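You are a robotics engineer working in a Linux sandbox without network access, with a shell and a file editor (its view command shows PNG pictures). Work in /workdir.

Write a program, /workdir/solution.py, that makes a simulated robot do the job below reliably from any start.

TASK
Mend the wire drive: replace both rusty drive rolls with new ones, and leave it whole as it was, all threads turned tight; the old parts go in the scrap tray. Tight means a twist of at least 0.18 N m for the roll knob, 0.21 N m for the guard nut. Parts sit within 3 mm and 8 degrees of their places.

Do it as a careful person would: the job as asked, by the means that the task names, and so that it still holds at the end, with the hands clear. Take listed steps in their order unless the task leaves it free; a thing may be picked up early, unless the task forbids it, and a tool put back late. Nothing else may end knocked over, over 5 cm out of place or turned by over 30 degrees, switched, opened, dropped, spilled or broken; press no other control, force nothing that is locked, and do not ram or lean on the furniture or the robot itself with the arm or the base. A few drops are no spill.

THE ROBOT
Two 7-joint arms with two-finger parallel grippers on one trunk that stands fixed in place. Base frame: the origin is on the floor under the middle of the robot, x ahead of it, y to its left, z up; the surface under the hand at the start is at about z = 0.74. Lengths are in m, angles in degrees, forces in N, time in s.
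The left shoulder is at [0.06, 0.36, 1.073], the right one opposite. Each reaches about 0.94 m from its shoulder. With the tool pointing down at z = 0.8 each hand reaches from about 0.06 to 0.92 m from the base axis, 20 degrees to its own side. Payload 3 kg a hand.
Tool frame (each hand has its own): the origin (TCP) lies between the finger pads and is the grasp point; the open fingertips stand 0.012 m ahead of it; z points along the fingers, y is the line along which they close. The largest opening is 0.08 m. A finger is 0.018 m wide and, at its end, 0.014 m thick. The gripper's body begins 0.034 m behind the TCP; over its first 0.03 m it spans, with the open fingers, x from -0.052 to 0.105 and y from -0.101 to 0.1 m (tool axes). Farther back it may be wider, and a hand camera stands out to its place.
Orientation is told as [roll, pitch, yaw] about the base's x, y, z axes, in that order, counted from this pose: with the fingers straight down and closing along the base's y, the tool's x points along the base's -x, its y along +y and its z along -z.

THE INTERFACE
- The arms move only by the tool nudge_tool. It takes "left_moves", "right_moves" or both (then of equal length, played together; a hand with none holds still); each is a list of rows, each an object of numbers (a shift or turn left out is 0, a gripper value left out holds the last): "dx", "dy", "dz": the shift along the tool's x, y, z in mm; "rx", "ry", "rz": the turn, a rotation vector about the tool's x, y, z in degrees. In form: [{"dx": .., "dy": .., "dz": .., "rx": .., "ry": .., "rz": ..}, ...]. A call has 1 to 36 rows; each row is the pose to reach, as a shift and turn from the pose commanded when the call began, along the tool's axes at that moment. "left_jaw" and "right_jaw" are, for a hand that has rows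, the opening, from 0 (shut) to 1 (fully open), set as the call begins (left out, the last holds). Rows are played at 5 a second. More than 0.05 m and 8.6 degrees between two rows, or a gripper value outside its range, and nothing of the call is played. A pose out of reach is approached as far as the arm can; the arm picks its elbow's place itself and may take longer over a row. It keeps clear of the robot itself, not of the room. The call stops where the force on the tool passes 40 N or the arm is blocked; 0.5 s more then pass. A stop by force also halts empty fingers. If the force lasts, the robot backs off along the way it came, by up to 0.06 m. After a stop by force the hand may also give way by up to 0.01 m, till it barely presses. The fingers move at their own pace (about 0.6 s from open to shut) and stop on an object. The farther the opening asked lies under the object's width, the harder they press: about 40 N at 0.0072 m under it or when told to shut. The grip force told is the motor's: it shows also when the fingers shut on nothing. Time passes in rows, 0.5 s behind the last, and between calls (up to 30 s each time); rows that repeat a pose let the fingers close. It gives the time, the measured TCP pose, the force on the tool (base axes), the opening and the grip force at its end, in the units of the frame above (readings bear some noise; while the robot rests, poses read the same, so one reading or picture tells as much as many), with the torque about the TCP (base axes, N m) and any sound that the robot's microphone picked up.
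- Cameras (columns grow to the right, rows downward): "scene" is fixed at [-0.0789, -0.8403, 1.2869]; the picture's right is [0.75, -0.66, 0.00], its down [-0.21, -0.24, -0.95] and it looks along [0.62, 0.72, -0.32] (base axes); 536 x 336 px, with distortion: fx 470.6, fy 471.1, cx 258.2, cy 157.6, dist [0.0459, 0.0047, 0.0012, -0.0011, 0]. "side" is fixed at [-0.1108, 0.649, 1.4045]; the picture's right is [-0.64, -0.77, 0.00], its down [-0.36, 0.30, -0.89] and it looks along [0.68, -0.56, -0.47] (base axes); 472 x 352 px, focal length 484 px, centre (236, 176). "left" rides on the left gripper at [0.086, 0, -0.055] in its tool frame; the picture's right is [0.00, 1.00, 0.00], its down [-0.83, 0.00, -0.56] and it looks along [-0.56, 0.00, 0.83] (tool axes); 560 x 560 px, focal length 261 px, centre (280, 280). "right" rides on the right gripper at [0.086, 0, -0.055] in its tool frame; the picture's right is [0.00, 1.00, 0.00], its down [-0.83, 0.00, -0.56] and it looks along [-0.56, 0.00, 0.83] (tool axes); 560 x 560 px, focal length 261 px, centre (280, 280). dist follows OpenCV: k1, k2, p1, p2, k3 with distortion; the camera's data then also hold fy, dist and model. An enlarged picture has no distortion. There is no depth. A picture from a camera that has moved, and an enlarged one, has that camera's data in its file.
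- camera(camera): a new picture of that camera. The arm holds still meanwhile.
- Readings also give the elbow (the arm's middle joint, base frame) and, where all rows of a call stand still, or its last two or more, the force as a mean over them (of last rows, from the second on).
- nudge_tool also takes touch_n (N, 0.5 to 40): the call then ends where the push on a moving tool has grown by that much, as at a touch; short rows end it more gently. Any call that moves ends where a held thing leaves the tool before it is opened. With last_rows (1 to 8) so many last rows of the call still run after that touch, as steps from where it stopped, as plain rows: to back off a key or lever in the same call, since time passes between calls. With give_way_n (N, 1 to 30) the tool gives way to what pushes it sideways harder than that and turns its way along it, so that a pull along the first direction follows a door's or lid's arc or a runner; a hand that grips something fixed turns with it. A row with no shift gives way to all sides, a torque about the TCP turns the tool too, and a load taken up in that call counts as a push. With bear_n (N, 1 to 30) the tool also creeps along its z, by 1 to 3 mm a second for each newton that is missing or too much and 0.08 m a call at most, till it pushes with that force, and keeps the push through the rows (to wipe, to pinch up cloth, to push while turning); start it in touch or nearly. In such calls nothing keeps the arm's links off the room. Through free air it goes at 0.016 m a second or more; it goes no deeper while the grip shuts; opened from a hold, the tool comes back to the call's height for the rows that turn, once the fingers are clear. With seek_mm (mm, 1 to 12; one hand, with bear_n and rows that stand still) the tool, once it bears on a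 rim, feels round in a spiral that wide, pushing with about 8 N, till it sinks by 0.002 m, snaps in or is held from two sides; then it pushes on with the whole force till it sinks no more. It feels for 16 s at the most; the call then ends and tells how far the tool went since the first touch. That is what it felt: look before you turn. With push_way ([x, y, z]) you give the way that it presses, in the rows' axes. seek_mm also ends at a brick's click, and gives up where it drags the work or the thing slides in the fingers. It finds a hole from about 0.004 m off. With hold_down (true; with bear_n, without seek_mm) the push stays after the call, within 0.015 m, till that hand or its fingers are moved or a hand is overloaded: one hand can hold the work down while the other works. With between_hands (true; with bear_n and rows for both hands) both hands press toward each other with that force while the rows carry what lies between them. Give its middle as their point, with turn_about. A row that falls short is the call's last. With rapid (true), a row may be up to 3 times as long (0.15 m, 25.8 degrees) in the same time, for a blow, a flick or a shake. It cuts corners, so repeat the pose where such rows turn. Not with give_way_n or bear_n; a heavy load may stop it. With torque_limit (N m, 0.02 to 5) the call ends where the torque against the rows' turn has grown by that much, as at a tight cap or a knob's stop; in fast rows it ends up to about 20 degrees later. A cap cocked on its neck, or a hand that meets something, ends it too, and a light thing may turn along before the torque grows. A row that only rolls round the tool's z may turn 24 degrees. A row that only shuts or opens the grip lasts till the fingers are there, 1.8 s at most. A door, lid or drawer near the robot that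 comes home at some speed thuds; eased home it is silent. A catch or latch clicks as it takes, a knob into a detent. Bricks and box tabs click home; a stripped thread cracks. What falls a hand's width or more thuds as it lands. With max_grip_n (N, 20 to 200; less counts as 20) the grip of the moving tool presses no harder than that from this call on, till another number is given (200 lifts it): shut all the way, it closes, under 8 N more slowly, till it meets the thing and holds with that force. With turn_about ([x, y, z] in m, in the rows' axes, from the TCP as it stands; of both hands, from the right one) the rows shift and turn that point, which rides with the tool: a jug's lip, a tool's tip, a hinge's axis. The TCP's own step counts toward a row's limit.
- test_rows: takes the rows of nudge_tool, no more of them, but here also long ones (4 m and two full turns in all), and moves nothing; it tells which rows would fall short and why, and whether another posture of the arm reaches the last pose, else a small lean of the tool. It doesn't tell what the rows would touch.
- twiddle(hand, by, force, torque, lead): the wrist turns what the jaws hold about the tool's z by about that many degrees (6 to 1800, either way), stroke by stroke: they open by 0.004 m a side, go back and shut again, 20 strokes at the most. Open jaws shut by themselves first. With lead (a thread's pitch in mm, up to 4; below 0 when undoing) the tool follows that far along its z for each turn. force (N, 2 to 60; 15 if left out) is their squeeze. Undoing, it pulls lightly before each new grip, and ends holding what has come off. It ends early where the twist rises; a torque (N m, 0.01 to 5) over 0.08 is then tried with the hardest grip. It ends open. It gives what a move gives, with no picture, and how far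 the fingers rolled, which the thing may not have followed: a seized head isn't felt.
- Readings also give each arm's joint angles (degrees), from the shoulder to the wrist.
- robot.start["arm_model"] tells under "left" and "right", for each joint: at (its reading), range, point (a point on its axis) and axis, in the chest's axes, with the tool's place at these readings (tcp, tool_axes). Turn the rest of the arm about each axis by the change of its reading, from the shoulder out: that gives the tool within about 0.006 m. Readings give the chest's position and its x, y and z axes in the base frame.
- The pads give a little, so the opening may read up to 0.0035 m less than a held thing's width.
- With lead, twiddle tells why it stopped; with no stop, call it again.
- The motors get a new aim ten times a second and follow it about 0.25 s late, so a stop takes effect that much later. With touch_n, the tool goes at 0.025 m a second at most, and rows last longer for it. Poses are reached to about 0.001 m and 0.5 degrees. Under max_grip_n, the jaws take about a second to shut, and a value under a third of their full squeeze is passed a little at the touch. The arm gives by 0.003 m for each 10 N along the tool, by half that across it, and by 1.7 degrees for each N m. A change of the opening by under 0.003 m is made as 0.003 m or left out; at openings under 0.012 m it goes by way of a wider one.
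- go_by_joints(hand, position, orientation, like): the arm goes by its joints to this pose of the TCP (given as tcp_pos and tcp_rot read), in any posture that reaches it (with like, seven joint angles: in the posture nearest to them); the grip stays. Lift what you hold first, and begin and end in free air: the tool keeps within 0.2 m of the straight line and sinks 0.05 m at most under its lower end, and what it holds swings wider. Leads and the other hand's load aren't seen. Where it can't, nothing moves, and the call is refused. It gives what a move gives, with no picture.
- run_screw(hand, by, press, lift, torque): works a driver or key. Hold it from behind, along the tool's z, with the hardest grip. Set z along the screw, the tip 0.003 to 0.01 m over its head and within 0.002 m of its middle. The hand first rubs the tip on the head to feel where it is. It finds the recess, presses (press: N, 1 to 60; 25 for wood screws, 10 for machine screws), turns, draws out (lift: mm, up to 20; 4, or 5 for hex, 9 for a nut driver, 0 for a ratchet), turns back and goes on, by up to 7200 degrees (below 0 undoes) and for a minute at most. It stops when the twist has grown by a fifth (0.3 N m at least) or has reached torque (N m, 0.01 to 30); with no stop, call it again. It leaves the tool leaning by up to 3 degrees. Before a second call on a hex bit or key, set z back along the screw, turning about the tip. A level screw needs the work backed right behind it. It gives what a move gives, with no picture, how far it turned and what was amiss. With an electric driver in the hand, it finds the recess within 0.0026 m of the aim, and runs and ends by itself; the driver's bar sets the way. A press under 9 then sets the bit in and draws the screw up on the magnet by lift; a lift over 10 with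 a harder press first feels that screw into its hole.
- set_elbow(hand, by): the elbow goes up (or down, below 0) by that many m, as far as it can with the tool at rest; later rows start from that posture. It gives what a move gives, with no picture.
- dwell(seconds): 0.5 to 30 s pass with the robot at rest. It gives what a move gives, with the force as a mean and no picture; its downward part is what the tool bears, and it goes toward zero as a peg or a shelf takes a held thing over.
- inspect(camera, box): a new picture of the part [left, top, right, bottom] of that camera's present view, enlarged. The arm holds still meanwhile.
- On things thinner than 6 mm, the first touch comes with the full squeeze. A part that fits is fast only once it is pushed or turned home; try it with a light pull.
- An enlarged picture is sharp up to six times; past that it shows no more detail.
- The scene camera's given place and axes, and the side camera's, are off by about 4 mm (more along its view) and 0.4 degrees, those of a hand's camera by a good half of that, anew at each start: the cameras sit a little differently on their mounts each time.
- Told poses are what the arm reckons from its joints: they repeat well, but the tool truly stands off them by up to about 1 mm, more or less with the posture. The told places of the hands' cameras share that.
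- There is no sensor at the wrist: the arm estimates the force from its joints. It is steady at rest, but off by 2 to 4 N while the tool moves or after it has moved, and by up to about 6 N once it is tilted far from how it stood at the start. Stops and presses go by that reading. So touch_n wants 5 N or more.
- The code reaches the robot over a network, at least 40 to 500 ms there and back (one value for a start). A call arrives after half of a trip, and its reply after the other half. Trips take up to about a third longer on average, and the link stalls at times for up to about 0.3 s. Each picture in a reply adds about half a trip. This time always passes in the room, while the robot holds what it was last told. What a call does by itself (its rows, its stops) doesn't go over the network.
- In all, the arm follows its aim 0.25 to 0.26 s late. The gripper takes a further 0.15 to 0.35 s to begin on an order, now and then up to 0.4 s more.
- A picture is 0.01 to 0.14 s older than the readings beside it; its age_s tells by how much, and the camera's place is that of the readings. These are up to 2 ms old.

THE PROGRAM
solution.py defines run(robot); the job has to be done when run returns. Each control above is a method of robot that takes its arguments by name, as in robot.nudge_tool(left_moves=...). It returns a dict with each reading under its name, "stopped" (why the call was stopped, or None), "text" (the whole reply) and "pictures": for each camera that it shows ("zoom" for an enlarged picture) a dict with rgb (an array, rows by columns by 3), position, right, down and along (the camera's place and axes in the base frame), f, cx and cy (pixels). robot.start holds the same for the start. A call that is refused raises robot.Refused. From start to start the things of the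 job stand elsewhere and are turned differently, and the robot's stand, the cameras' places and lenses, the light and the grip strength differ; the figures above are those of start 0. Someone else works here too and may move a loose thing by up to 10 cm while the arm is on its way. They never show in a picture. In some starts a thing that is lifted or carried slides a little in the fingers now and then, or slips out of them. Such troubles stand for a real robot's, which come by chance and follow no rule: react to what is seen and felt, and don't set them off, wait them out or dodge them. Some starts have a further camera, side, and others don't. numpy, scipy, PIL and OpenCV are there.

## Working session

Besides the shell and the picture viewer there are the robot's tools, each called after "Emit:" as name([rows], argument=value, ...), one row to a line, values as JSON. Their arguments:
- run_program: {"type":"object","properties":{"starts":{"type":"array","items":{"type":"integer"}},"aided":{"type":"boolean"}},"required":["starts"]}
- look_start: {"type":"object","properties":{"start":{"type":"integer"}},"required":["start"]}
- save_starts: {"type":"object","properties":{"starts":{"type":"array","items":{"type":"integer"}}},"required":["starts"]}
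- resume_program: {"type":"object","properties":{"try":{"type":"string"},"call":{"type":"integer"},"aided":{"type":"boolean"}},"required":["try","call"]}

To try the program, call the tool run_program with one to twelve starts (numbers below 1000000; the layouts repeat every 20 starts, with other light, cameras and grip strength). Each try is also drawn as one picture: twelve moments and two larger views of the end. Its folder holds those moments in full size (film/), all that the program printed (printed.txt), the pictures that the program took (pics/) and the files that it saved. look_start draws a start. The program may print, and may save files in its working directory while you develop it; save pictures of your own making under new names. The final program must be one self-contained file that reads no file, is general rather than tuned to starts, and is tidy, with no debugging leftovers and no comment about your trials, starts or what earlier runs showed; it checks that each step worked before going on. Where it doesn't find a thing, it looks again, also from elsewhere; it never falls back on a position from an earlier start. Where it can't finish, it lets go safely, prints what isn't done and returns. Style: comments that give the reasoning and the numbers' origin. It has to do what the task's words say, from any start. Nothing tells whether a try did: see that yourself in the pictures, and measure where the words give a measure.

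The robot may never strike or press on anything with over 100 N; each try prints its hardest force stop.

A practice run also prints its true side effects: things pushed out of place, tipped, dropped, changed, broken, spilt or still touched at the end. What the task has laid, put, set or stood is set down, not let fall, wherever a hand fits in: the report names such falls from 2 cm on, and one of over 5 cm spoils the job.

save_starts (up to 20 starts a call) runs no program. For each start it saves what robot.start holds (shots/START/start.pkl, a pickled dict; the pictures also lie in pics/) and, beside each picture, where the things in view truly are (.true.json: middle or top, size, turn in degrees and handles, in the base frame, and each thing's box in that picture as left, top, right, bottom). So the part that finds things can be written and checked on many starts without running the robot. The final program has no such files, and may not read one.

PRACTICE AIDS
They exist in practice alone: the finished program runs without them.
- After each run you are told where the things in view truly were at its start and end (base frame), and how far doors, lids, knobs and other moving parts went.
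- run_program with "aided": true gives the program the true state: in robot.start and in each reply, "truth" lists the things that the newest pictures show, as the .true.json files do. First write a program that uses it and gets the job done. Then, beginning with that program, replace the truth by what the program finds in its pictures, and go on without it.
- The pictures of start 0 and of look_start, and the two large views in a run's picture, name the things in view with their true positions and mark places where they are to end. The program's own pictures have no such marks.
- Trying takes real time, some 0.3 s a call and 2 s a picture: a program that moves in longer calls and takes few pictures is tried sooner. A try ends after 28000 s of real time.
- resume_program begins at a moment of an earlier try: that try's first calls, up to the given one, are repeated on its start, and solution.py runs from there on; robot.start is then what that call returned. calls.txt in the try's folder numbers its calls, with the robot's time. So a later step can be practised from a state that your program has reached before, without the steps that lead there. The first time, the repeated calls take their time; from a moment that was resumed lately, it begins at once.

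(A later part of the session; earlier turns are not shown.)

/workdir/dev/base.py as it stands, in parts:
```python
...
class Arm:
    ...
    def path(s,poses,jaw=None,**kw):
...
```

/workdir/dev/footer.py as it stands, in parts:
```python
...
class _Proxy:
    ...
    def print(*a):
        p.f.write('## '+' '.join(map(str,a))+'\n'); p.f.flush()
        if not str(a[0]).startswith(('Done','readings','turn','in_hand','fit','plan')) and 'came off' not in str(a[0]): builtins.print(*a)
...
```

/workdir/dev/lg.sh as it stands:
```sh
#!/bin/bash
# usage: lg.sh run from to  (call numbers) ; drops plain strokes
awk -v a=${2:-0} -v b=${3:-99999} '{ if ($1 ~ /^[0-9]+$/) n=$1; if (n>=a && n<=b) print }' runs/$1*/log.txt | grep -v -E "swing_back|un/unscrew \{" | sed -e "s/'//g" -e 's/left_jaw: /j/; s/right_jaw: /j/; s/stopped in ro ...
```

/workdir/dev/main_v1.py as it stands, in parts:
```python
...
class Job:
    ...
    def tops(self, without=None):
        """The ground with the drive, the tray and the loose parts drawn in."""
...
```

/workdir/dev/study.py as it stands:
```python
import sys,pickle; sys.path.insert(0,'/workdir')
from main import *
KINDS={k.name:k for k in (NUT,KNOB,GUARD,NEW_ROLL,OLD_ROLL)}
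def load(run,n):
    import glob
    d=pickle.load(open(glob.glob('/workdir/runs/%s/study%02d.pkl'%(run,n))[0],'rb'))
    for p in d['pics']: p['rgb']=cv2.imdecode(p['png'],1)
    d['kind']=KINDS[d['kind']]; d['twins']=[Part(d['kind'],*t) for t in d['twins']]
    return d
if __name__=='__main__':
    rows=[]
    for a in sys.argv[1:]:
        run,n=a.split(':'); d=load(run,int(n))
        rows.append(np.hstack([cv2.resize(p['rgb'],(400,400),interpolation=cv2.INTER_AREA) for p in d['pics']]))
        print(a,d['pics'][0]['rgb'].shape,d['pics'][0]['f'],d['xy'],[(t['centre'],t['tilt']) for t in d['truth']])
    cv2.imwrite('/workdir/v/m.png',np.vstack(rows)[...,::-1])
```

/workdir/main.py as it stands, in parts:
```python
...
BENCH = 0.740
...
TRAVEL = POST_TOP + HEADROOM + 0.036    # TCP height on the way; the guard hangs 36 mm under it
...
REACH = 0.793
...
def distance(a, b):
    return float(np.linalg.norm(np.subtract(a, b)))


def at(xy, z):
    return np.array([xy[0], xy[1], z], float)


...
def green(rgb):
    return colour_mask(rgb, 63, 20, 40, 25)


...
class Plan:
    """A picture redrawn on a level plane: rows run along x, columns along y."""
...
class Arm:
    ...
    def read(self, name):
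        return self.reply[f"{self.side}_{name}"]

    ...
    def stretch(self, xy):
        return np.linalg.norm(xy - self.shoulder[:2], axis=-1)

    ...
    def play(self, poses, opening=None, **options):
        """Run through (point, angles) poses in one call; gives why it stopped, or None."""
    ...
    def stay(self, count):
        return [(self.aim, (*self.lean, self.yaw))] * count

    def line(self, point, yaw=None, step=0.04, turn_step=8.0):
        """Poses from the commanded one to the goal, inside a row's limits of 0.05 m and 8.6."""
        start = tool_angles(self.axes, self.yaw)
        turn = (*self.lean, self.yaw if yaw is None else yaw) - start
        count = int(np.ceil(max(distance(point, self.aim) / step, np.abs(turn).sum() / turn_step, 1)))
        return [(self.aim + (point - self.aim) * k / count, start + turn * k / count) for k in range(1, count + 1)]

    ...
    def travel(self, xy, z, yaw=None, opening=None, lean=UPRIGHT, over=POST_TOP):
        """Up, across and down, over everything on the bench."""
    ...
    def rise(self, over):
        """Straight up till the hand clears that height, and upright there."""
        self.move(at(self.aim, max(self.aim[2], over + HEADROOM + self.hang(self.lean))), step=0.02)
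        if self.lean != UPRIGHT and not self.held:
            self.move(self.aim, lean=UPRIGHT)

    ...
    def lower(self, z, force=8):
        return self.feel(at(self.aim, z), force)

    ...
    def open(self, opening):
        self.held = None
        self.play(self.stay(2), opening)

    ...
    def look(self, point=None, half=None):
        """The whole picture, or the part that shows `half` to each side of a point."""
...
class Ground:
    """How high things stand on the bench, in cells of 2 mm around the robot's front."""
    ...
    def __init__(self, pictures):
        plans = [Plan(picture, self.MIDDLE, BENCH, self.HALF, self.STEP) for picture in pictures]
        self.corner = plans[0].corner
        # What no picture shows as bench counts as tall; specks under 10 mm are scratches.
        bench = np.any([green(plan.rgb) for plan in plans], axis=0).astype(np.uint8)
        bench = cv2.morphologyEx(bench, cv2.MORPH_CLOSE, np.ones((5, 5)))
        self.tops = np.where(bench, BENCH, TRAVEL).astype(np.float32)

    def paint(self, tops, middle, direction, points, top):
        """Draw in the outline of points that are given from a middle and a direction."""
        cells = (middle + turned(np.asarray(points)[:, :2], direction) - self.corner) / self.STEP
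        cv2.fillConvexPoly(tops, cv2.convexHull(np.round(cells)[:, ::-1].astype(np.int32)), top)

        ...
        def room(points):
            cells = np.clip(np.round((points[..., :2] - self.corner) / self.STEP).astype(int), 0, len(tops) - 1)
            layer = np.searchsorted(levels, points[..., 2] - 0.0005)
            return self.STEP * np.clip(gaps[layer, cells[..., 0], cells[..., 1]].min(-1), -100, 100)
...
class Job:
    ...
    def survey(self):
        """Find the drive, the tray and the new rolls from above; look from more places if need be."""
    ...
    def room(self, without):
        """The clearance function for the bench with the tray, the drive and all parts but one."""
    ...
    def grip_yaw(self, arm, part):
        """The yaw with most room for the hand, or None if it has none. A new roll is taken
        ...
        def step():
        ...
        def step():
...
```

```bash
cd /workdir/dev && python study.py 026_start4:25 026_start4:32 026_start4:19 026_start0:5; cd ..; for s in 4 6; do echo "== $s"; grep -E "^## (readings (study|THROW|FAIL)|plan|Trying)" runs/026_start$s/log.txt | grep -v None | sed 's/## readings //; s/array//g; s/  */ /g; s/np.float64//g' | cut -c1-130; done
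```

```text
026_start4:25 (560, 560, 3) 716.5 [0.61109993 0.08920611] [([0.612, 0.09, 0.75], 0)]
026_start4:32 (560, 560, 3) 716.5 [0.61372991 0.09070474] [([0.612, 0.09, 0.75], 0)]
026_start4:19 (560, 560, 3) 745.7 [ 0.75243375 -0.20124457] [([0.232, -0.168, 0.007], 0), ([0.716, 0.056, 0.803], 0)]
026_start0:5 (560, 560, 3) 435.0 [ 0.7279525 -0.0092487] [([0.732, -0.007, 0.822], 16)]
== 4
THROW guard False -58.824680042710725
study 1 1.3s (([585., 104., 761.]), 'tilt 3') [(([584., 105., 762.]), 0)]
THROW roll knob True -43.844585922367614
FAIL the roll knob is not to be found
THROW rusty roll True 0.0
FAIL the rusty roll is not to be found
THROW new roll True 0.0
study 23 0.3s (([703., -42., 749.]), 'tilt 10') [(([698., 306., 747.]), 0), (([703., -42., 750.]), 9)]
## plan 38 right [704. -45. 757.] [ 3. -20. 93.] (0.0, -10.0)
study 24 0.5s (([550., -47., 746.]), 'tilt 1') [(([698., 306., 747.]), 0), (([550., -47., 747.]), 0)]
study 25 0.6s (([613., 90., 752.]), 'tilt 87') [(([612., 90., 750.]), 0)]
study 26 0.5s (([612., 90., 753.]), 'tilt 82') [(([612., 90., 750.]), 0)]
study 27 0.5s (([612., 90., 753.]), 'tilt 69') [(([612., 90., 750.]), 0)]
study 28 0.5s (([612., 90., 753.]), 'tilt 67') [(([612., 90., 750.]), 0)]
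study 29 0.5s (([613., 90., 752.]), 'tilt 66') [(([612., 90., 750.]), 0)]
study 30 0.6s (([614., 90., 752.]), 'tilt 66') [(([612., 90., 750.]), 0)]
study 31 0.6s (([614., 91., 751.]), 'tilt 64') [(([612., 90., 750.]), 0)]
study 32 0.6s (([615., 91., 751.]), 'tilt 67') [(([612., 90., 750.]), 0)]
FAIL the guard nut could not be put right
study 33 1.1s (([574., 125., 761.]), 'tilt 4') [(([574., 124., 762.]), 0)]
## Trying again, for the guard slipped out of the left hand.
study 34 1.3s (([605., 133., 761.]), 'tilt 2') [(([605., 134., 762.]), 0)]
THROW guard True 0.0
study 35 1.4s (([515., 47., 761.]), 'tilt 177') [(([515., 49., 762.]), 180)]
## plan 118 left [443. 49. 763.] [ -3. 0. -182.] (0.0, 0.0)
## Trying again, for the guard slipped out of the left hand.
study 36 1.4s (([497., 53., 761.]), 'tilt 179') [(([498., 53., 762.]), 180)]
## plan 206 left [570. 57. 762.] [-1. 26. 2.] (0.0, -65.0)
study 37 1.3s (([521., 58., 817.]), 'tilt 90') [(([521., 58., 818.]), 90)]
## plan 313 right [520. 57. 891.] [ -1. -35. 92.] (0.0, 55.0)
study 38 1.8s (([ 491., -182., 760.]), 'tilt 2') [(([ 490., -182., 762.]), 0)]
== 6
THROW guard True -43.15832996247268
study 1 1.3s (([498., 132., 763.]), 'tilt 178') [(([499., 133., 762.]), 180)]
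## plan 203 left [566. 165. 773.] [ 1. 24. 26.] (0.0, -65.0)
study 2 1.6s (([541., 172., 817.]), 'tilt 90') [(([542., 173., 818.]), 90)]
## plan 312 left [540. 170. 890.] [ 1. 60. -89.] (0.0, -30.0)
study 3 1.5s (([ 480., -112., 762.]), 'tilt 1') [(([ 481., -112., 762.]), 0)]
THROW guard nut False -55.875916869284836
study 5 0.5s (([524., 3., 747.]), 'tilt 38') [(([525., 3., 750.]), 180)]
## plan 35 right [519. 7. 757.] [ 3. 32. 147.] (0.0, -5.0)
study 6 0.6s (([489., 24., 747.]), 'tilt 174') [(([490., 25., 750.]), 180)]
## plan 204 left [491. 30. 757.] [ -1. -29. -110.] (0.0, 55.0)
study 7 0.5s (([493., 129., 757.]), 'tilt 89') [(([494., 126., 757.]), 90)]
## plan 306 left [493. 131. 762.] [ -7. -29. -88.] (0.0, 50.0)
study 8 0.4s (([490., 130., 753.]), 'tilt 1') [(([491., 131., 750.]), 0)]
THROW roll knob False -68.25549321675116
study 9 0.5s (([473., 30., 749.]), 'tilt 1') [(([474., 30., 748.]), 0), (([666., 56., 818.]), 0)]
THROW rusty roll True -41.20792027011754
study 15 0.4s (([383., 58., 747.]), 'tilt 6') [(([384., 58., 747.]), 0), (([666., 56., 803.]), 0)]
study 16 0.4s (([384., 59., 747.]), 'tilt 5') [(([385., 59., 747.]), 0), (([666., 56., 803.]), 0)]
## plan 295 left [389. 58. 758.] [ -4. -24. -178.] (0.0, -20.0)
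study 17 0.4s (([480., 215., 747.]), 'tilt 7') [(([481., 216., 747.]), 0), (([666., 56., 803.]), 0)]
FAIL the roll knob is not to be found
THROW guard False -72.31541010962614
study 33 1.4s (([541., 105., 762.]), 'tilt 178') [(([542., 105., 762.]), 180)]
## plan 213 left [525. 176. 764.] [ -2. -25. -76.] (0.0, 65.0)
study 34 1.5s (([499., 311., 818.]), 'tilt 90') [(([500., 311., 818.]), 90)]
## plan 220 left [499. 311. 892.] [ 0. -0. -2.] (0.0, 0.0)
study 35 1.5s (([499., 309., 818.]), 'tilt 90') [(([500., 309., 818.]), 90)]
## plan 315 left [500. 309. 891.] [ -0. -35. -179.] (0.0, 55.0)
FAIL there is no bare place for the guard
study 36 0.4s (([597., 260., 747.]), 'tilt 1') [(([688., 300., 747.]), 0), (([598., 260., 747.]), 0)]
## plan 292 right [597. 257. 758.] [ -1. -15. 91.] (0.0, -15.0)
study 37 0.4s (([541., -16., 748.]), 'tilt 1') [(([688., 300., 747.]), 0), (([540., -17., 747.]), 0)]
## Trying again, for the new roll slipped out of the left hand.
study 38 0.4s (([544., -3., 748.]), 'tilt 2') [(([688., 300., 747.]), 0), (([543., -3., 747.]), 0)]
THROW new roll False -63.41378647451717
study 39 0.4s (([520., 150., 746.]), 'tilt 1') [(([688., 300., 747.]), 0), (([521., 150., 747.]), 0)]
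THROW guard nut True -58.69026231696334
study 41 0.5s (([674., -50., 748.]), 'tilt 175') [(([673., -50., 750.]), 180)]
## plan -165 right [675. -53. 759.] [ 4. -18. 98.] (0.0, -15.0)
study 42 0.4s (([540., -25., 747.]), 'tilt 174') [(([540., -26., 750.]), 180)]
## plan 195 right [534. -23. 758.] [ 4. -30. -32.] (0.0, 55.0)
study 43 0.5s (([498., -99., 757.]), 'tilt 92') [(([497., -96., 756.]), 90)]
## plan 309 right [ 498. -100. 759.] [ 1. -22. 95.] (0.0, 50.0)
study 44 0.6s (([481., -85., 754.]), 'tilt 5') [(([480., -86., 750.]), 0)]
```

View /workdir/v/m.png

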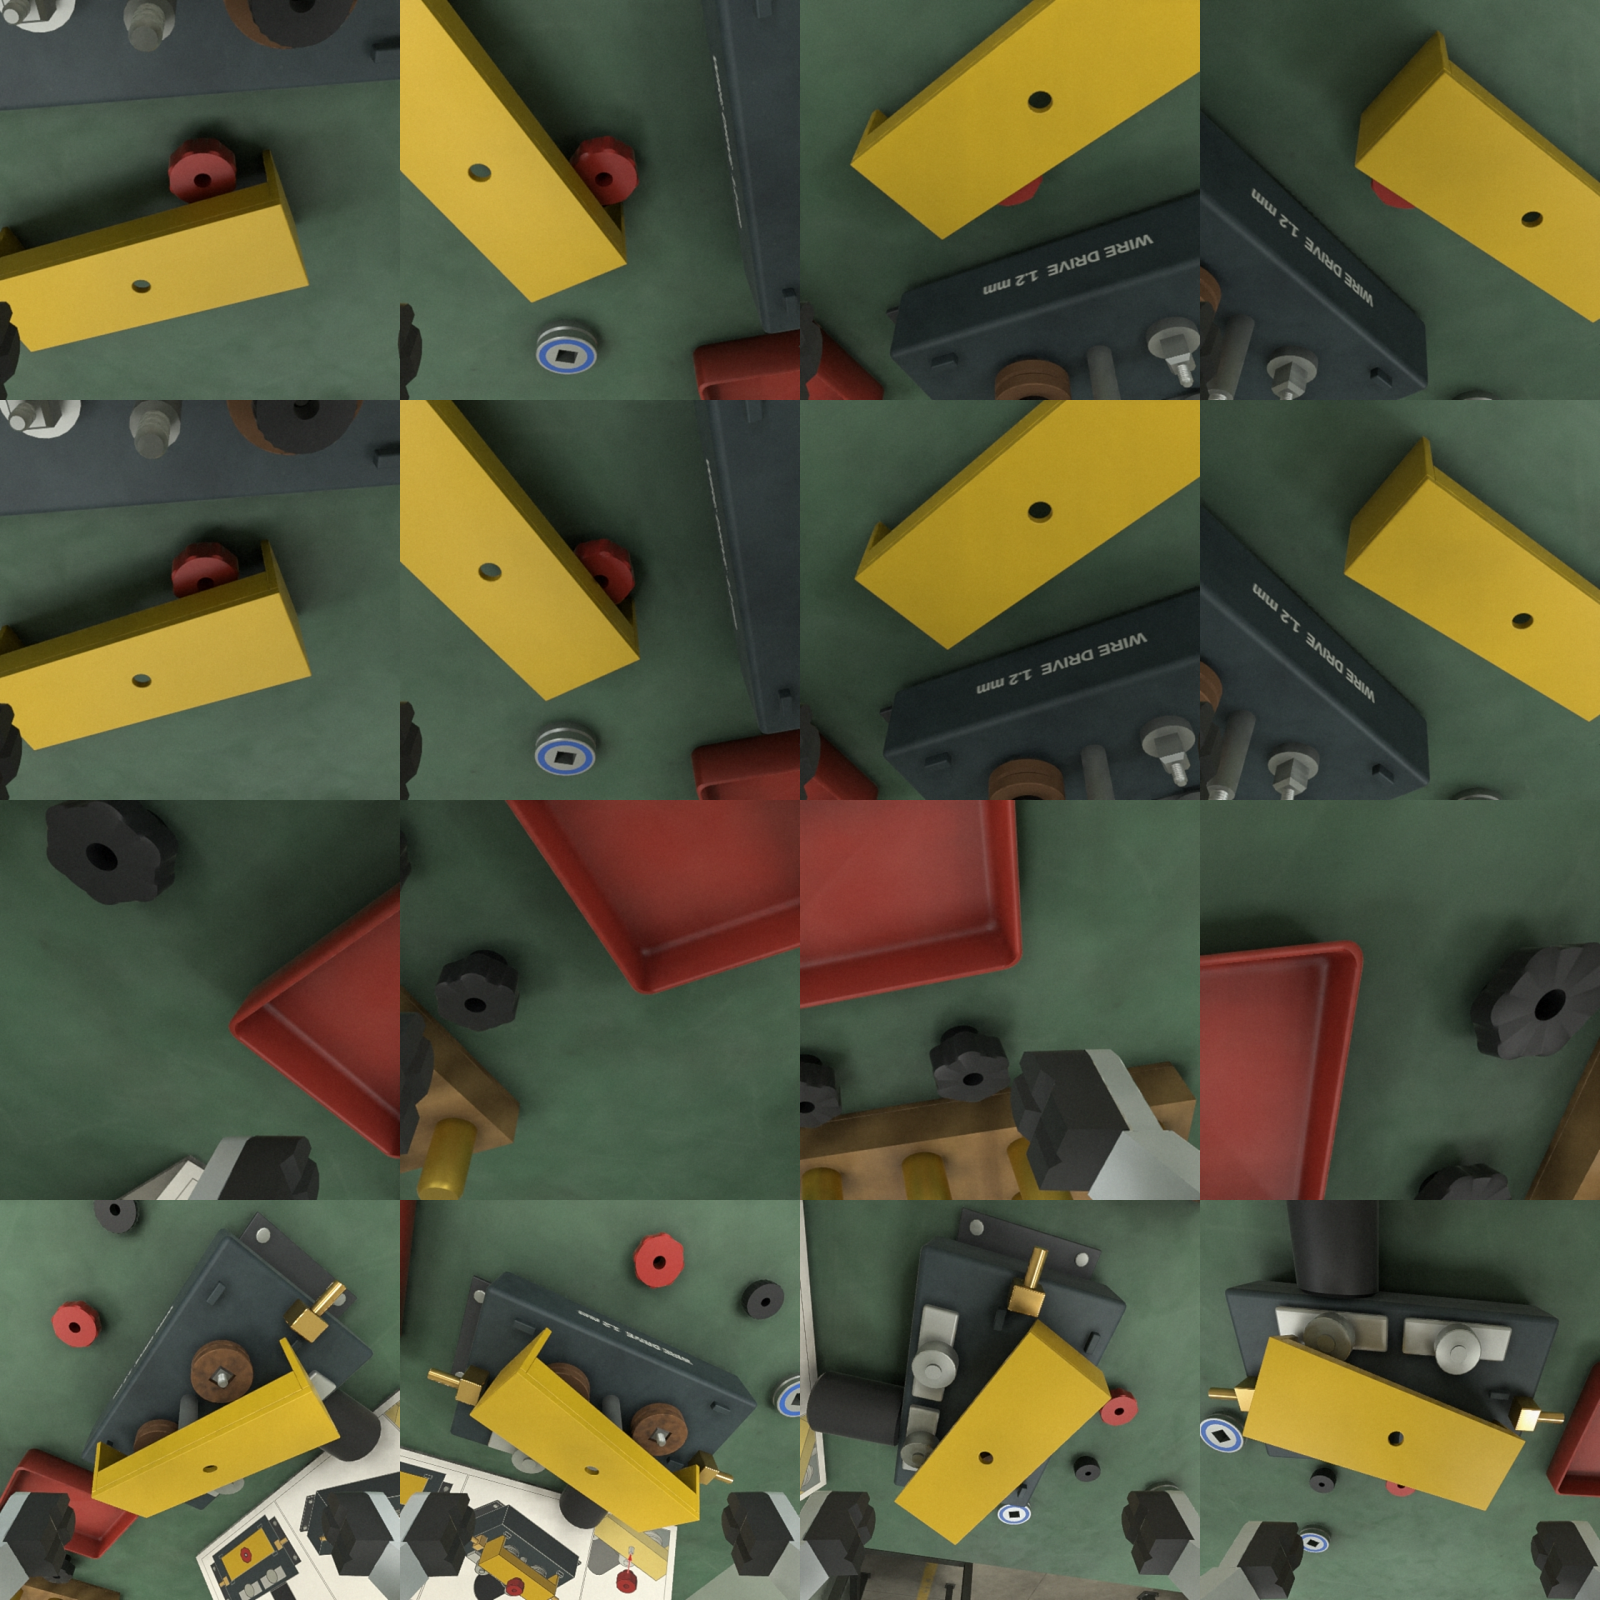

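```bash
cd /workdir; grep -n "THROW\|FAIL" runs/026_start15/log.txt | cut -c1-100; W=260 dev/lg.sh 026_start15 436 500 | grep -v "study/\|inspect" | head -50
```

```text
149:## readings THROW guard nut True -72.60261307008822
295:## readings FAIL there is no bare place for the guard nut
319:## readings THROW guard False -50.05529494762016
347:## readings THROW guard False -54.482368034648616
383:## readings FAIL there is no bare place for the guard
398:## readings THROW rusty roll False -49.762906360075135
445:## readings THROW roll knob True -67.95431082068336
490:## readings FAIL there is no bare place for the roll knob
525:## readings THROW new roll True 0.0
828:## readings FAIL the new roll could not be put in its place
833:## [guard nut FAIL@267 there is no bare place for the guard nut] guard:1 [guard FAIL@344 there i
436 885s L run/stand_clear/open {j0.419} p512.4,0.0,805.3 r16.4,-15.7,21.3 F-1,-1,2 Tz-0.05 o33.7/0   <roll_knob 515,5,770 y83 t80>
437 888s L rise/move/<genexpr>  p511.7,0.5,967.3 r16.3,-15.7,21.3 F-1,-0,2 Tz0.04 o33.7/0  
438 890s L rise/move/<genexpr>  p512.0,0.3,967.7 r0.0,-0.3,21.5 F-1,-0,1 Tz0.05 o33.7/0  
439 893s L rest/move/<genexpr>  p449.8,450.9,1068.7 r-0.2,-0.2,0.1 F-1,1,-0 Tz0.12 o33.7/0  
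440 894s R rise/move/<genexpr>  p450.1,-449.9,1068.6 r-0.2,0.2,0.0 F-1,0,-1 Tz-0.12 o79.6/0  
441 895s R rest/move/<genexpr>  p450.0,-450.0,1069.4 r-0.2,0.2,0.0 F-1,-0,-1 Tz-0.09 o79.6/0  
442 899s L travel/move/<genexpr> {j0.7} p775.6,82.9,898.2 r-0.3,-0.2,-104.9 F1,0,2 Tz0.12 o55.4/0  
443 900s L travel/move/<genexpr> {j0.7} p776.8,84.9,853.7 r0.0,0.0,-105.1 F-0,-1,1 Tz0.17 o55.4/0  
445 901s L travel/move/<genexpr>  p776.8,84.8,899.6 r0.0,-0.1,-105.1 F-1,0,2 Tz-0.06 o55.4/0  
446 906s L travel/move/<genexpr> {j0.7} p775.9,81.1,900.5 r0.1,-0.1,49.7 F-0,-2,2 Tz0.02 o55.4/0  
447 907s L travel/move/<genexpr> {j0.7} p775.6,80.4,900.5 r0.1,-0.1,65.1 F2,-1,2 Tz0.08 o55.4/0  
448 908s L travel/move/<genexpr> {j0.7} p775.6,80.6,854.0 r0.1,-0.1,65.1 F-1,1,3 Tz0.04 o55.4/0  
450 910s L travel/move/<genexpr>  p775.9,80.6,899.7 r0.1,-0.1,65.1 F2,0,3 Tz0.02 o55.4/0  
451 913s L travel/move/<genexpr> {j0.7} p775.1,81.4,900.0 r-0.1,-0.1,0.0 F-1,1,2 Tz0.11 o55.4/0  
452 914s L travel/move/<genexpr> {j0.7} p774.6,81.3,854.2 r-0.1,-0.1,0.0 F-1,-1,2 Tz0.07 o55.4/0  
454 915s L travel/move/<genexpr> {j0.7} p776.0,81.9,789.2 r-0.1,-0.2,0.1 F1,1,2 Tz0.09 o55.4/0  
## calib left True [-0.00297874 -0.00049578  0.0047761 ] [0.77521036 0.08082998]
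456 917s L travel/move/<genexpr> {j0.7} p775.8,80.5,854.1 r-0.2,-0.2,0.1 F-1,-1,1 Tz0.00 o55.4/0  
## measure new roll True [774.3  81. ] dir 5.1
458 918s L travel/move/<genexpr>  p775.1,80.3,899.7 r-0.1,0.3,0.0 F-2,0,2 Tz0.12 o55.4/0  
459 919s L travel/move/<genexpr> {j0.7} p774.2,81.0,899.9 r0.3,0.2,5.0 F0,-2,-0 Tz0.12 o55.4/0  
460 920s L travel/move/<genexpr> {j0.7} p774.6,81.3,853.7 r0.2,-0.2,5.0 F-1,0,2 Tz0.11 o55.4/0  
461 922s L close_on/move/<genexpr>  p774.1,81.7,799.8 r-0.2,-0.1,5.0 F-0,1,3 Tz0.18 o55.4/0  
462 926s L close_on/lower/feel {touch_n: 10} p774.5,80.6,755.2 r-0.2,-0.1,5.0 F-2,-1,2 Tz0.14 o55.4/0  
463 928s L pick_up/close_on/shut {j0.0} p774.6,80.9,755.1 r-0.2,-0.1,5.0 F-2,-1,2 Tz0.16 o39.1/37  
464 929s L pick_up/move/<genexpr>  p774.1,81.0,784.1 r-0.2,0.0,5.0 F0,-1,0 Tz-0.02 o39.1/37   <new_roll 775,81,776 y-85 t0>
465 930s L travel/move/<genexpr>  p774.2,80.5,899.6 r-0.1,0.1,4.9 F-1,2,2 Tz0.00 o39.1/37   <new_roll 775,80,892 y-85 t0>
466 934s L travel/move/<genexpr>  p600.3,-72.8,899.6 r-0.2,0.3,-84.9 F-1,-0,-1 Tz-0.03 o39.1/37   <new_roll 600,-74,891 y-178 t0>
## readings THROW new roll True 0.0
467 935s L persist/grab/open {j1.0} p600.2,-72.9,899.5 r0.3,0.2,-84.9 F-0,0,1 Tz-0.05 o79.9/0  [heard: thud] <new_roll 592,-92,747 y149 t0> <roll_knob 514,6,770 y83 t80> <scrap_tray 530,-13,755 y46 t0>
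468 936s L rise/move/<genexpr>  p600.2,-72.9,899.4 r0.3,0.2,-84.9 F-0,0,1 Tz-0.06 o79.9/0  
469 938s L rise/move/<genexpr>  p600.1,-72.4,950.6 r-0.1,-0.2,-84.9 F1,1,2 Tz-0.07 o79.9/0  
470 941s L rest/move/<genexpr>  p451.9,450.8,1069.7 r-0.2,0.2,-0.1 F0,-0,2 Tz0.01 o79.9/0  
471 945s R travel/move/<genexpr> {j1.0} p566.3,-23.7,900.8 r0.1,0.0,-55.1 F-1,0,-1 Tz0.11 o79.6/0  
473 948s R travel/move/<genexpr> {j1.0} p546.2,-98.6,900.8 r0.1,0.0,25.2 F-2,-0,-0 Tz0.22 o79.6/0  
475 951s R travel/move/<genexpr> {j1.0} p616.1,-130.4,900.3 r0.0,-0.1,105.0 F-2,-1,-1 Tz-0.12 o79.6/0  
477 954s R travel/move/<genexpr> {j1.0} p660.3,-68.5,900.9 r-0.1,0.4,-175.0 F-1,-1,-1 Tz-0.14 o79.6/0  
## fit new roll [591.9 -92.3 746.7] [-0.03 -0.01 -1.  ] [0.96 0.99 0.96 0.23]
## readings study 14 0.4s (array([592., -92., 747.]), tilt 2) [(array([609., 141., 747.]), 0), (array([592., -92., 747.]), 0)]
479 960s R travel/move/<genexpr> {j0.0} p609.5,-85.2,900.2 r-0.2,-0.1,25.4 F-1,1,-0 Tz-0.03 o0.0/29  
480 962s R travel/move/<genexpr> {j0.0} p591.8,-91.8,900.4 r-0.1,0.0,-30.0 F-1,-1,0 Tz-0.11 o0.0/28  
481 964s R travel/move/<genexpr> {j0.0} p592.0,-92.2,784.1 r-0.1,0.1,-29.9 F-2,1,0 Tz0.02 o0.0/28  
482 966s R drag/lower/feel {touch_n: 6} p591.9,-92.1,766.5 r-0.1,0.0,-29.9 F-1,1,1 Tz0.11 o0.0/29 STOP[row 9: touch] 
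483 970s R fetch/drag/feel {touch_n: 20} p557.5,-111.8,766.7 r0.0,0.0,-29.9 F-1,-0,-1 Tz0.06 o0.0/29   <new_roll 591,-93,747 y149 t0>
484 971s R rise/move/<genexpr>  p557.5,-112.3,784.2 r-0.1,0.0,-29.9 F-1,0,-1 Tz-0.14 o0.0/28  
485 972s R travel/move/<genexpr>  p556.9,-112.5,900.1 r0.0,0.0,-29.9 F0,-0,-2 Tz-0.17 o0.0/28  
486 974s R travel/move/<genexpr> {j1.0} p557.1,-43.1,899.3 r-0.1,0.1,-55.3 F-2,-1,0 Tz-0.10 o79.9/0  
488 977s R travel/move/<genexpr> {j1.0} p538.2,-117.8,900.2 r0.0,-0.2,25.2 F-0,2,-1 Tz-0.20 o79.9/0  
490 980s R travel/move/<genexpr> {j1.0} p607.6,-150.4,900.3 r-0.2,0.0,105.1 F-2,-0,-0 Tz0.04 o79.9/0  
492 984s R travel/move/<genexpr> {j1.0} p651.6,-86.9,900.1 r0.0,0.0,-175.3 F-2,0,-1 Tz-0.05 o79.9/0  
```

```bash
cd /workdir; ls runs/026_start15/pics | head -8; cat dev/picof.py; cat dev/t_survey.py | head -30
```

```text
000_left.json
000_left.png
000_right.json
000_right.png
000_scene.json
000_scene.png
000_side.json
000_side.png
import sys,glob,re,os
def pics(run):
    """call number -> picture path"""
    d=glob.glob('runs/'+run)[0]
    calls=[int(l.split()[0]) for l in open(d+'/calls.txt') if l.split()[-1] in('camera','inspect')]
    fs=sorted((f for f in glob.glob(d+'/pics/*.png') if not os.path.basename(f).startswith('000_')),key=lambda f:int(os.path.basename(f).split('_')[0]))
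    return dict(zip(calls,fs))
if __name__=='__main__':
    p=pics(sys.argv[1]); print(' '.join(p[int(n)] for n in sys.argv[2:]))
import sys,json,pickle,glob,time; sys.path.insert(0,'.')
from main import *
for s in range(20):
    d=pickle.load(open(f'shots/{s}/start.pkl','rb'))
    T={}
    for f in glob.glob(f'shots/{s}/pics/*.true.json'):
        for t in json.load(open(f))['things']:
            if 'centre' in t: T.setdefault(t['name'],set()).add(tuple(t['centre'][:2]))
    def e(n,L): return [int(1000*min(distance(x,t) for t in T[n])) for x in L]
    o=f'{s:2d}'
    for cam in ('left','right'):
        c=d['pictures'][cam]; area=c['position'][:2]+(0.2,0),0.45
        o+=' | nut %s tray %s roll %s knob %s old %s'%(e('guard nut',spot_parts(c,NUT,*area,DECK+GUARD.height,yellow)),e('scrap tray',[t[0] for t in spot_trays(c,*area)]),e('new drive roll',spot_parts(c,NEW_ROLL,*area)),np.round(spot_parts(c,KNOB,*area),2).tolist(),np.round(spot_parts(c,OLD_ROLL,*area)+spot_parts(c,NUT,*area)+spot_parts(c,GUARD,*area),2).tolist())
    print(o)
```

```bash
cd /workdir; W=230 dev/lg.sh 026_start15 500 720 | grep -E "STOP|plan|drag|Trying|close_on|shut" | cut -c1-330 | awk 'NR<=30'
```

```text
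512 1026s R drag/lower/feel {touch_n: 6} p589.7,-93.1,766.3 r0.1,0.1,-39.9 F-1,0,0 Tz-0.12 o0.0/29 STOP[row 9: touch] 
513 1030s R fetch/drag/feel {touch_n: 20} p554.9,-113.9,766.6 r0.2,0.1,-39.9 F0,1,0 Tz-0.02 o0.0/28   <new_roll 589,-95,747 y148 t0>
527 1055s R drag/lower/feel {touch_n: 6} p588.2,-95.1,766.4 r0.0,0.1,-40.1 F-2,-1,2 Tz-0.03 o0.0/29 STOP[row 9: touch] 
528 1059s R fetch/drag/feel {touch_n: 20} p549.6,-105.0,766.2 r0.0,0.0,-40.1 F0,-1,0 Tz0.00 o0.0/29   <new_roll 588,-95,747 y148 t0>
542 1085s R drag/lower/feel {touch_n: 6} p587.1,-94.0,766.4 r0.0,0.0,-40.0 F0,1,0 Tz-0.01 o0.0/30 STOP[row 9: touch] 
543 1089s R fetch/drag/feel {touch_n: 20} p552.4,-114.4,766.5 r0.0,0.0,-40.0 F1,0,0 Tz-0.03 o0.0/28   <new_roll 586,-96,747 y148 t0>
557 1114s R drag/lower/feel {touch_n: 6} p585.7,-95.7,766.3 r0.1,-0.1,-39.9 F-0,1,0 Tz0.01 o0.0/29 STOP[row 9: touch] 
558 1118s R fetch/drag/feel {touch_n: 20} p547.6,-106.1,766.4 r0.1,-0.1,-39.9 F0,-0,0 Tz0.09 o0.0/29   <new_roll 584,-97,747 y148 t0> <rusty_roll 511,6,751 y-163 t0>
570 1138s R travel/move/<genexpr> {j0.0} p584.1,-96.9,791.8 r-0.1,0.4,49.7 F-2,1,1 Tz0.00 o3.7/0 STOP[row 4: the force on the tool passed its limit at 40 N (the readings are from after the stop); cp is now the measured one] [stops
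## Trying again, for the right hand cant get to [ 0.584 -0.097  0.784].
582 1161s R travel/move/<genexpr> {j0.0} p584.5,-97.0,791.5 r-0.4,0.7,50.1 F-3,1,2 Tz-0.01 o7.8/3 STOP[row 4: the force on the tool passed its limit at 40 N (the readings are from after the stop); cp is now the measured one] [stop
## Trying again, for the right hand cant get to [ 0.584 -0.097  0.784].
594 1184s R travel/move/<genexpr> {j0.0} p584.1,-97.0,791.7 r-0.3,0.1,49.6 F0,1,0 Tz0.04 o0.0/0 STOP[row 4: the force on the tool passed its limit at 40 N (the readings are from after the stop); cp is now the measured one] [stops 
## Trying again, for the right hand cant get to [ 0.584 -0.097  0.784].
608 1213s R drag/lower/feel {touch_n: 6} p584.5,-96.6,766.3 r-0.1,-0.1,-40.2 F-1,-0,2 Tz0.09 o0.0/28 STOP[row 9: touch] [stops so far: 3, the hardest at 40 N]
609 1217s R fetch/drag/feel {touch_n: 20} p545.6,-107.4,766.6 r-0.1,-0.1,-40.2 F0,0,-2 Tz0.00 o0.0/29  [stops so far: 3, the hardest at 40 N] <roll_knob 513,6,770 y82 t80>
621 1237s R travel/move/<genexpr> {j0.0} p583.6,-98.3,791.6 r-0.4,0.3,50.0 F-0,1,0 Tz0.10 o0.0/0 STOP[row 4: the force on the tool passed its limit at 40 N (the readings are from after the stop); cp is now the measured one] [stops
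## Trying again, for the right hand cant get to [ 0.584 -0.097  0.784].
633 1260s R travel/move/<genexpr> {j0.0} p583.8,-97.5,791.6 r-0.3,0.3,49.8 F-2,0,-0 Tz-0.01 o0.0/0 STOP[row 4: the force on the tool passed its limit at 40 N (the readings are from after the stop); cp is now the measured one] [sto
## Trying again, for the right hand cant get to [ 0.584 -0.097  0.784].
645 1283s R travel/move/<genexpr> {j0.0} p583.8,-96.7,791.2 r-0.6,0.3,49.9 F-2,1,3 Tz0.01 o0.0/0 STOP[row 4: the force on the tool passed its limit at 40 N (the readings are from after the stop); cp is now the measured one] [stops
## Trying again, for the right hand cant get to [ 0.584 -0.097  0.784].
657 1306s R travel/move/<genexpr> {j0.0} p583.9,-97.9,791.3 r-0.4,0.6,50.2 F-2,2,4 Tz-0.01 o9.9/0 STOP[row 4: the force on the tool passed its limit at 40 N (the readings are from after the stop); cp is now the measured one] [stop
## Trying again, for the right hand cant get to [ 0.584 -0.097  0.784].
669 1329s R travel/move/<genexpr> {j0.0} p583.6,-97.3,791.8 r-0.2,0.4,50.2 F0,1,0 Tz0.03 o0.0/0 STOP[row 4: the force on the tool passed its limit at 40 N (the readings are from after the stop); cp is now the measured one] [stops 
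## Trying again, for the right hand cant get to [ 0.584 -0.097  0.784].
681 1352s R travel/move/<genexpr> {j0.0} p584.0,-96.7,791.1 r-0.5,0.4,49.6 F-2,1,1 Tz0.11 o6.5/0 STOP[row 4: the force on the tool passed its limit at 40 N (the readings are from after the stop); cp is now the measured one] [stops
## Trying again, for the right hand cant get to [ 0.584 -0.097  0.784].
693 1375s R travel/move/<genexpr> {j0.0} p584.6,-96.4,791.2 r-0.5,0.2,49.7 F-1,1,1 Tz0.20 o9.9/0 STOP[row 4: the force on the tool passed its limit at 40 N (the readings are from after the stop); cp is now the measured one] [stops
## Trying again, for the right hand cant get to [ 0.584 -0.097  0.784].
```

```bash
cd /workdir; cat > dev/x_drag.py <<'E'

def run(robot):
    arm=Arm(robot,'right')
    xy=np.array([.592,-.092])
    for way,f in (((-.03,-.025),6),((-.0,-.04),12),((-.04,0),4)):
        arm.travel(xy,0.80,-30,0.0)
        arm.lower(BENCH+.014,6)
        arm.play(arm.stay(3)+arm.line(arm.aim+at(way,0),step=0.004),bear_n=f)
        arm.rise(0.80); arm.look()
        t=[t for t in robot.last['truth'] if t['name']=='new drive roll']
        t=min(t,key=lambda t:distance(t['centre'][:2],xy)); print(way,f,t['centre']); xy=np.array(t['centre'][:2])
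E
cat main.py dev/x_drag.py dev/footer.py > solution.py
cat > dev/t_ground.py <<'E'
import sys,json,glob; sys.path.insert(0,'/workdir')
from main import *
from PIL import Image
rows=[]
for run in sys.argv[1:]:
    fs=sorted(f for f in glob.glob('/workdir/runs/%s/pics/*.png'%run) if '/000_' not in f)[:2]
    ps=[]
    for f in fs:
        j=json.load(open(f[:-4]+'.json')); p={k:np.array(j[k]) for k in('position','right','down','along')}; p.update(f=j['f'],cx=j['cx'],cy=j['cy'],rgb=np.array(Image.open(f).convert('RGB'))); ps.append(p)
    g=Ground(ps); pl=[Plan(p,g.MIDDLE,BENCH,g.HALF,g.STEP).rgb for p in ps]
    im=np.hstack([pl[0][150:520,100:600],pl[1][150:520,100:600],np.dstack([(g.tops==BENCH)[150:520,100:600]*255]*3).astype(np.uint8)]); rows.append(im[::-1,::-1])
cv2.imwrite('/workdir/v/m.png',np.vstack(rows)[...,::-1])
E
python dev/t_ground.py 026_start15 026_start6 026_start7
```

```text
(no output)
```

Emit:
resume_program(try="026_start15", call=470, aided=true)

```text
start 15: the program ran to its end; ended at 982 s after 25 calls; force stops 0; side effects: wd worn0 was dropped, not set down; picture: runs/027_start15/film.png
truly, at the start (base frame, m): new drive roll middle [0.609, 0.141, 0.747], turned -108.0 degrees; new drive roll middle [0.775, 0.081, 0.747], turned -85.0 degrees; roll guard middle [0.666, -0.105, 0.812], turned -90.0 degrees; guard nut middle [0.666, -0.105, 0.844], turned -90.0 degrees; rusty drive roll middle [0.666, -0.066, 0.803], turned -90.0 degrees; rusty drive roll middle [0.666, -0.144, 0.803], turned -90.0 degrees; scrap tray top [0.532, -0.017, 0.744], turned 46.0 degrees; scrap tray middle [0.532, -0.017, 0.755], turned 46.0 degrees; star knob middle [0.596, -0.463, 0.753], turned -90.0 degrees
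truly, at the end (base frame, m): new drive roll middle [0.609, 0.141, 0.747], turned -108.0 degrees; new drive roll middle [0.527, -0.157, 0.747], turned 149.0 degrees; roll guard middle [0.637, -0.359, 0.762], turned -99.0 degrees; roll knob middle [0.666, -0.144, 0.818], turned -90.0 degrees; guard nut middle [0.625, 0.066, 0.757], turned -178.0 degrees; rusty drive roll middle [0.512, 0.005, 0.751], turned -163.0 degrees; rusty drive roll middle [0.666, -0.144, 0.803], turned -90.0 degrees; scrap tray top [0.53, -0.013, 0.744], turned 46.0 degrees; scrap tray middle [0.53, -0.013, 0.755], turned 46.0 degrees; star knob middle [0.596, -0.463, 0.753], turned -90.0 degrees; star knob middle [0.686, -0.463, 0.753], turned -90.0 degrees; stop pin middle [0.588, -0.536, 0.775], turned -90.0 degrees; wire drive leaflet middle [0.93, -0.097, 0.873], turned -94.0 degrees; stop pin middle [0.65, -0.536, 0.775], turned -90.0 degrees; stop pin middle [0.712, -0.536, 0.775], turned -90.0 degrees; stop pin middle [0.588, -0.594, 0.775], turned -90.0 degrees
(-0.03, -0.025) 6 [0.563, -0.116, 0.747]
(-0.0, -0.04) 12 [0.564, -0.156, 0.747]
(-0.04, 0) 4 [0.527, -0.157, 0.747]
real 23
```

View /workdir/v/m.png

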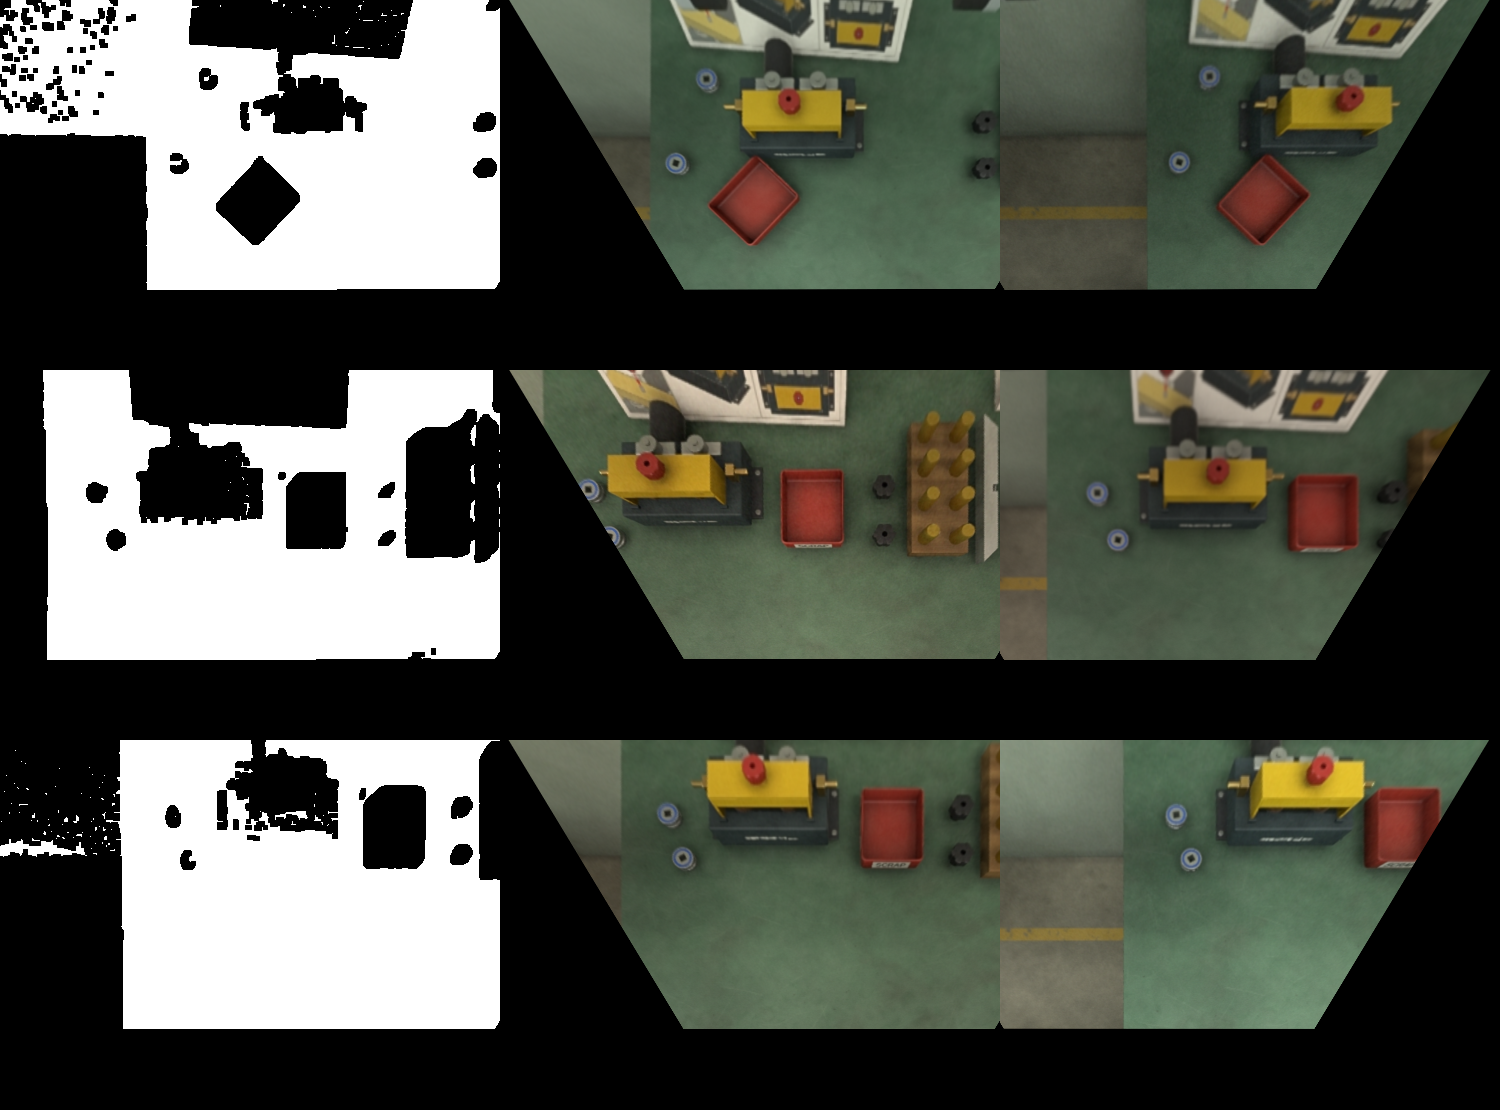

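```bash
cd /workdir; python - <<'E'
s=open('main.py').read()
a=s.index("        # What no picture shows as bench counts as tall;"); b=s.index("    def paint(self, tops")
s=s[:a]+'''        bench = np.zeros(plans[0].rgb.shape[:2], np.uint8)
        for plan in plans:      # the wall behind is green too, but half as deep a green
            depth = cv2.cvtColor(cv2.blur(plan.rgb, (3, 3)), cv2.COLOR_RGB2HSV)[..., 1]
            bench |= green(plan.rgb) & (depth > 0.75 * np.median(depth[green(plan.rgb)]))
        # Green specks are chance, and gaps under 10 mm are scratches.
        bench = cv2.morphologyEx(cv2.medianBlur(bench, 5), cv2.MORPH_CLOSE, np.ones((5, 5)))
        # What no picture shows as bench counts as tall. Beyond the bench's edges a hand has
        # room but a part has no rest, as on a low step.
        self.tops = np.full(bench.shape, BENCH + 0.003, np.float32)
        outlines = cv2.findContours(bench, cv2.RETR_EXTERNAL, cv2.CHAIN_APPROX_SIMPLE)[0]
        top = cv2.fillConvexPoly(np.zeros_like(bench), cv2.convexHull(max(outlines, key=cv2.contourArea)), 1) > 0
        self.tops[top] = np.where(bench, BENCH, TRAVEL)[top]

'''+s[b:]
open('main.py','w').write(s)
E
cat > dev/t_ground.py <<'E'
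import sys,json,glob,pickle,re; sys.path.insert(0,'/workdir')
from main import *
from PIL import Image
def job_of(run):
    s=int(run.split('start')[1])%20
    fs=sorted(f for f in glob.glob('/workdir/runs/%s/pics/*.png'%run) if '/000_' not in f)[:2]
    ps=[]
    for f in fs:
        j=json.load(open(f[:-4]+'.json')); p={k:np.array(j[k]) for k in('position','right','down','along')}; p.update(f=j['f'],cx=j['cx'],cy=j['cy'],rgb=np.array(Image.open(f).convert('RGB'))); ps.append(p)
    class R: pass
    r=R(); r.start=pickle.load(open('/workdir/shots/%d/start.pkl'%s,'rb')); job=Job(r)
    it=iter(ps*3)
    for a in job.arms:
        a.move=lambda *a,**k:None
        a.look=lambda *x,a=a:(ps[0] if (ps[0]['position'][1]>0)==(a.sign>0) else ps[1])
    import main
    job.measure=lambda *a:True; og=main.guard_direction; main.guard_direction=lambda *a:90.
    job.survey(); main.guard_direction=og
    return job,ps
if __name__=='__main__':
    ims=[]
    for run in sys.argv[1:]:
        job,ps=job_of(run); keep={}
        oc=job.ground.clearance; job.ground.clearance=lambda t:(keep.update(t=t),oc(t))[1]
        job.room(None); t=keep['t']
        im=cv2.applyColorMap(np.clip((t-BENCH)*1500+(t>BENCH)*30,0,255).astype(np.uint8),cv2.COLORMAP_VIRIDIS)[170:520,100:600][::-1,::-1].copy()
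        cv2.putText(im,run,(5,340),0,.5,(255,255,255)); ims.append(im)
        print(run,[(np.round(r.xy,3).tolist(),[job.grip_yaw(a,r) for a in job.arms if a.stretch(r.xy)<REACH]) for r in job.new_rolls])
    while len(ims)%3: ims.append(ims[0]*0)
    cv2.imwrite('/workdir/v/m.png',np.vstack([np.hstack(ims[i:i+3]) for i in range(0,len(ims),3)]))
E
python dev/t_ground.py 026_start0 026_start1 018_start2 018_start3 026_start4 026_start6 026_start7 017_start9 018_start12 026_start15 018_start16 018_start18 | sed 's/np.float64//g'
```

```text
026_start0 [([0.668, 0.162], [(-90.0)]), ([0.507, 0.094], [(-90.0), (90.0)])]Traceback (most recent call last):
  File "/workdir/dev/t_ground.py", line 23, in <module>
    job,ps=job_of(run); keep={}
           ~~~~~~^^^^^
  File "/workdir/dev/t_ground.py", line 18, in job_of
    job.survey(); main.guard_direction=og
    ~~~~~~~~~~^^
  File "/workdir/main.py", line 819, in survey
    raise Unfinished("the drive, the scrap tray and two new rolls were not all seen")
main.Unfinished: the drive, the scrap tray and two new rolls were not all seen
```

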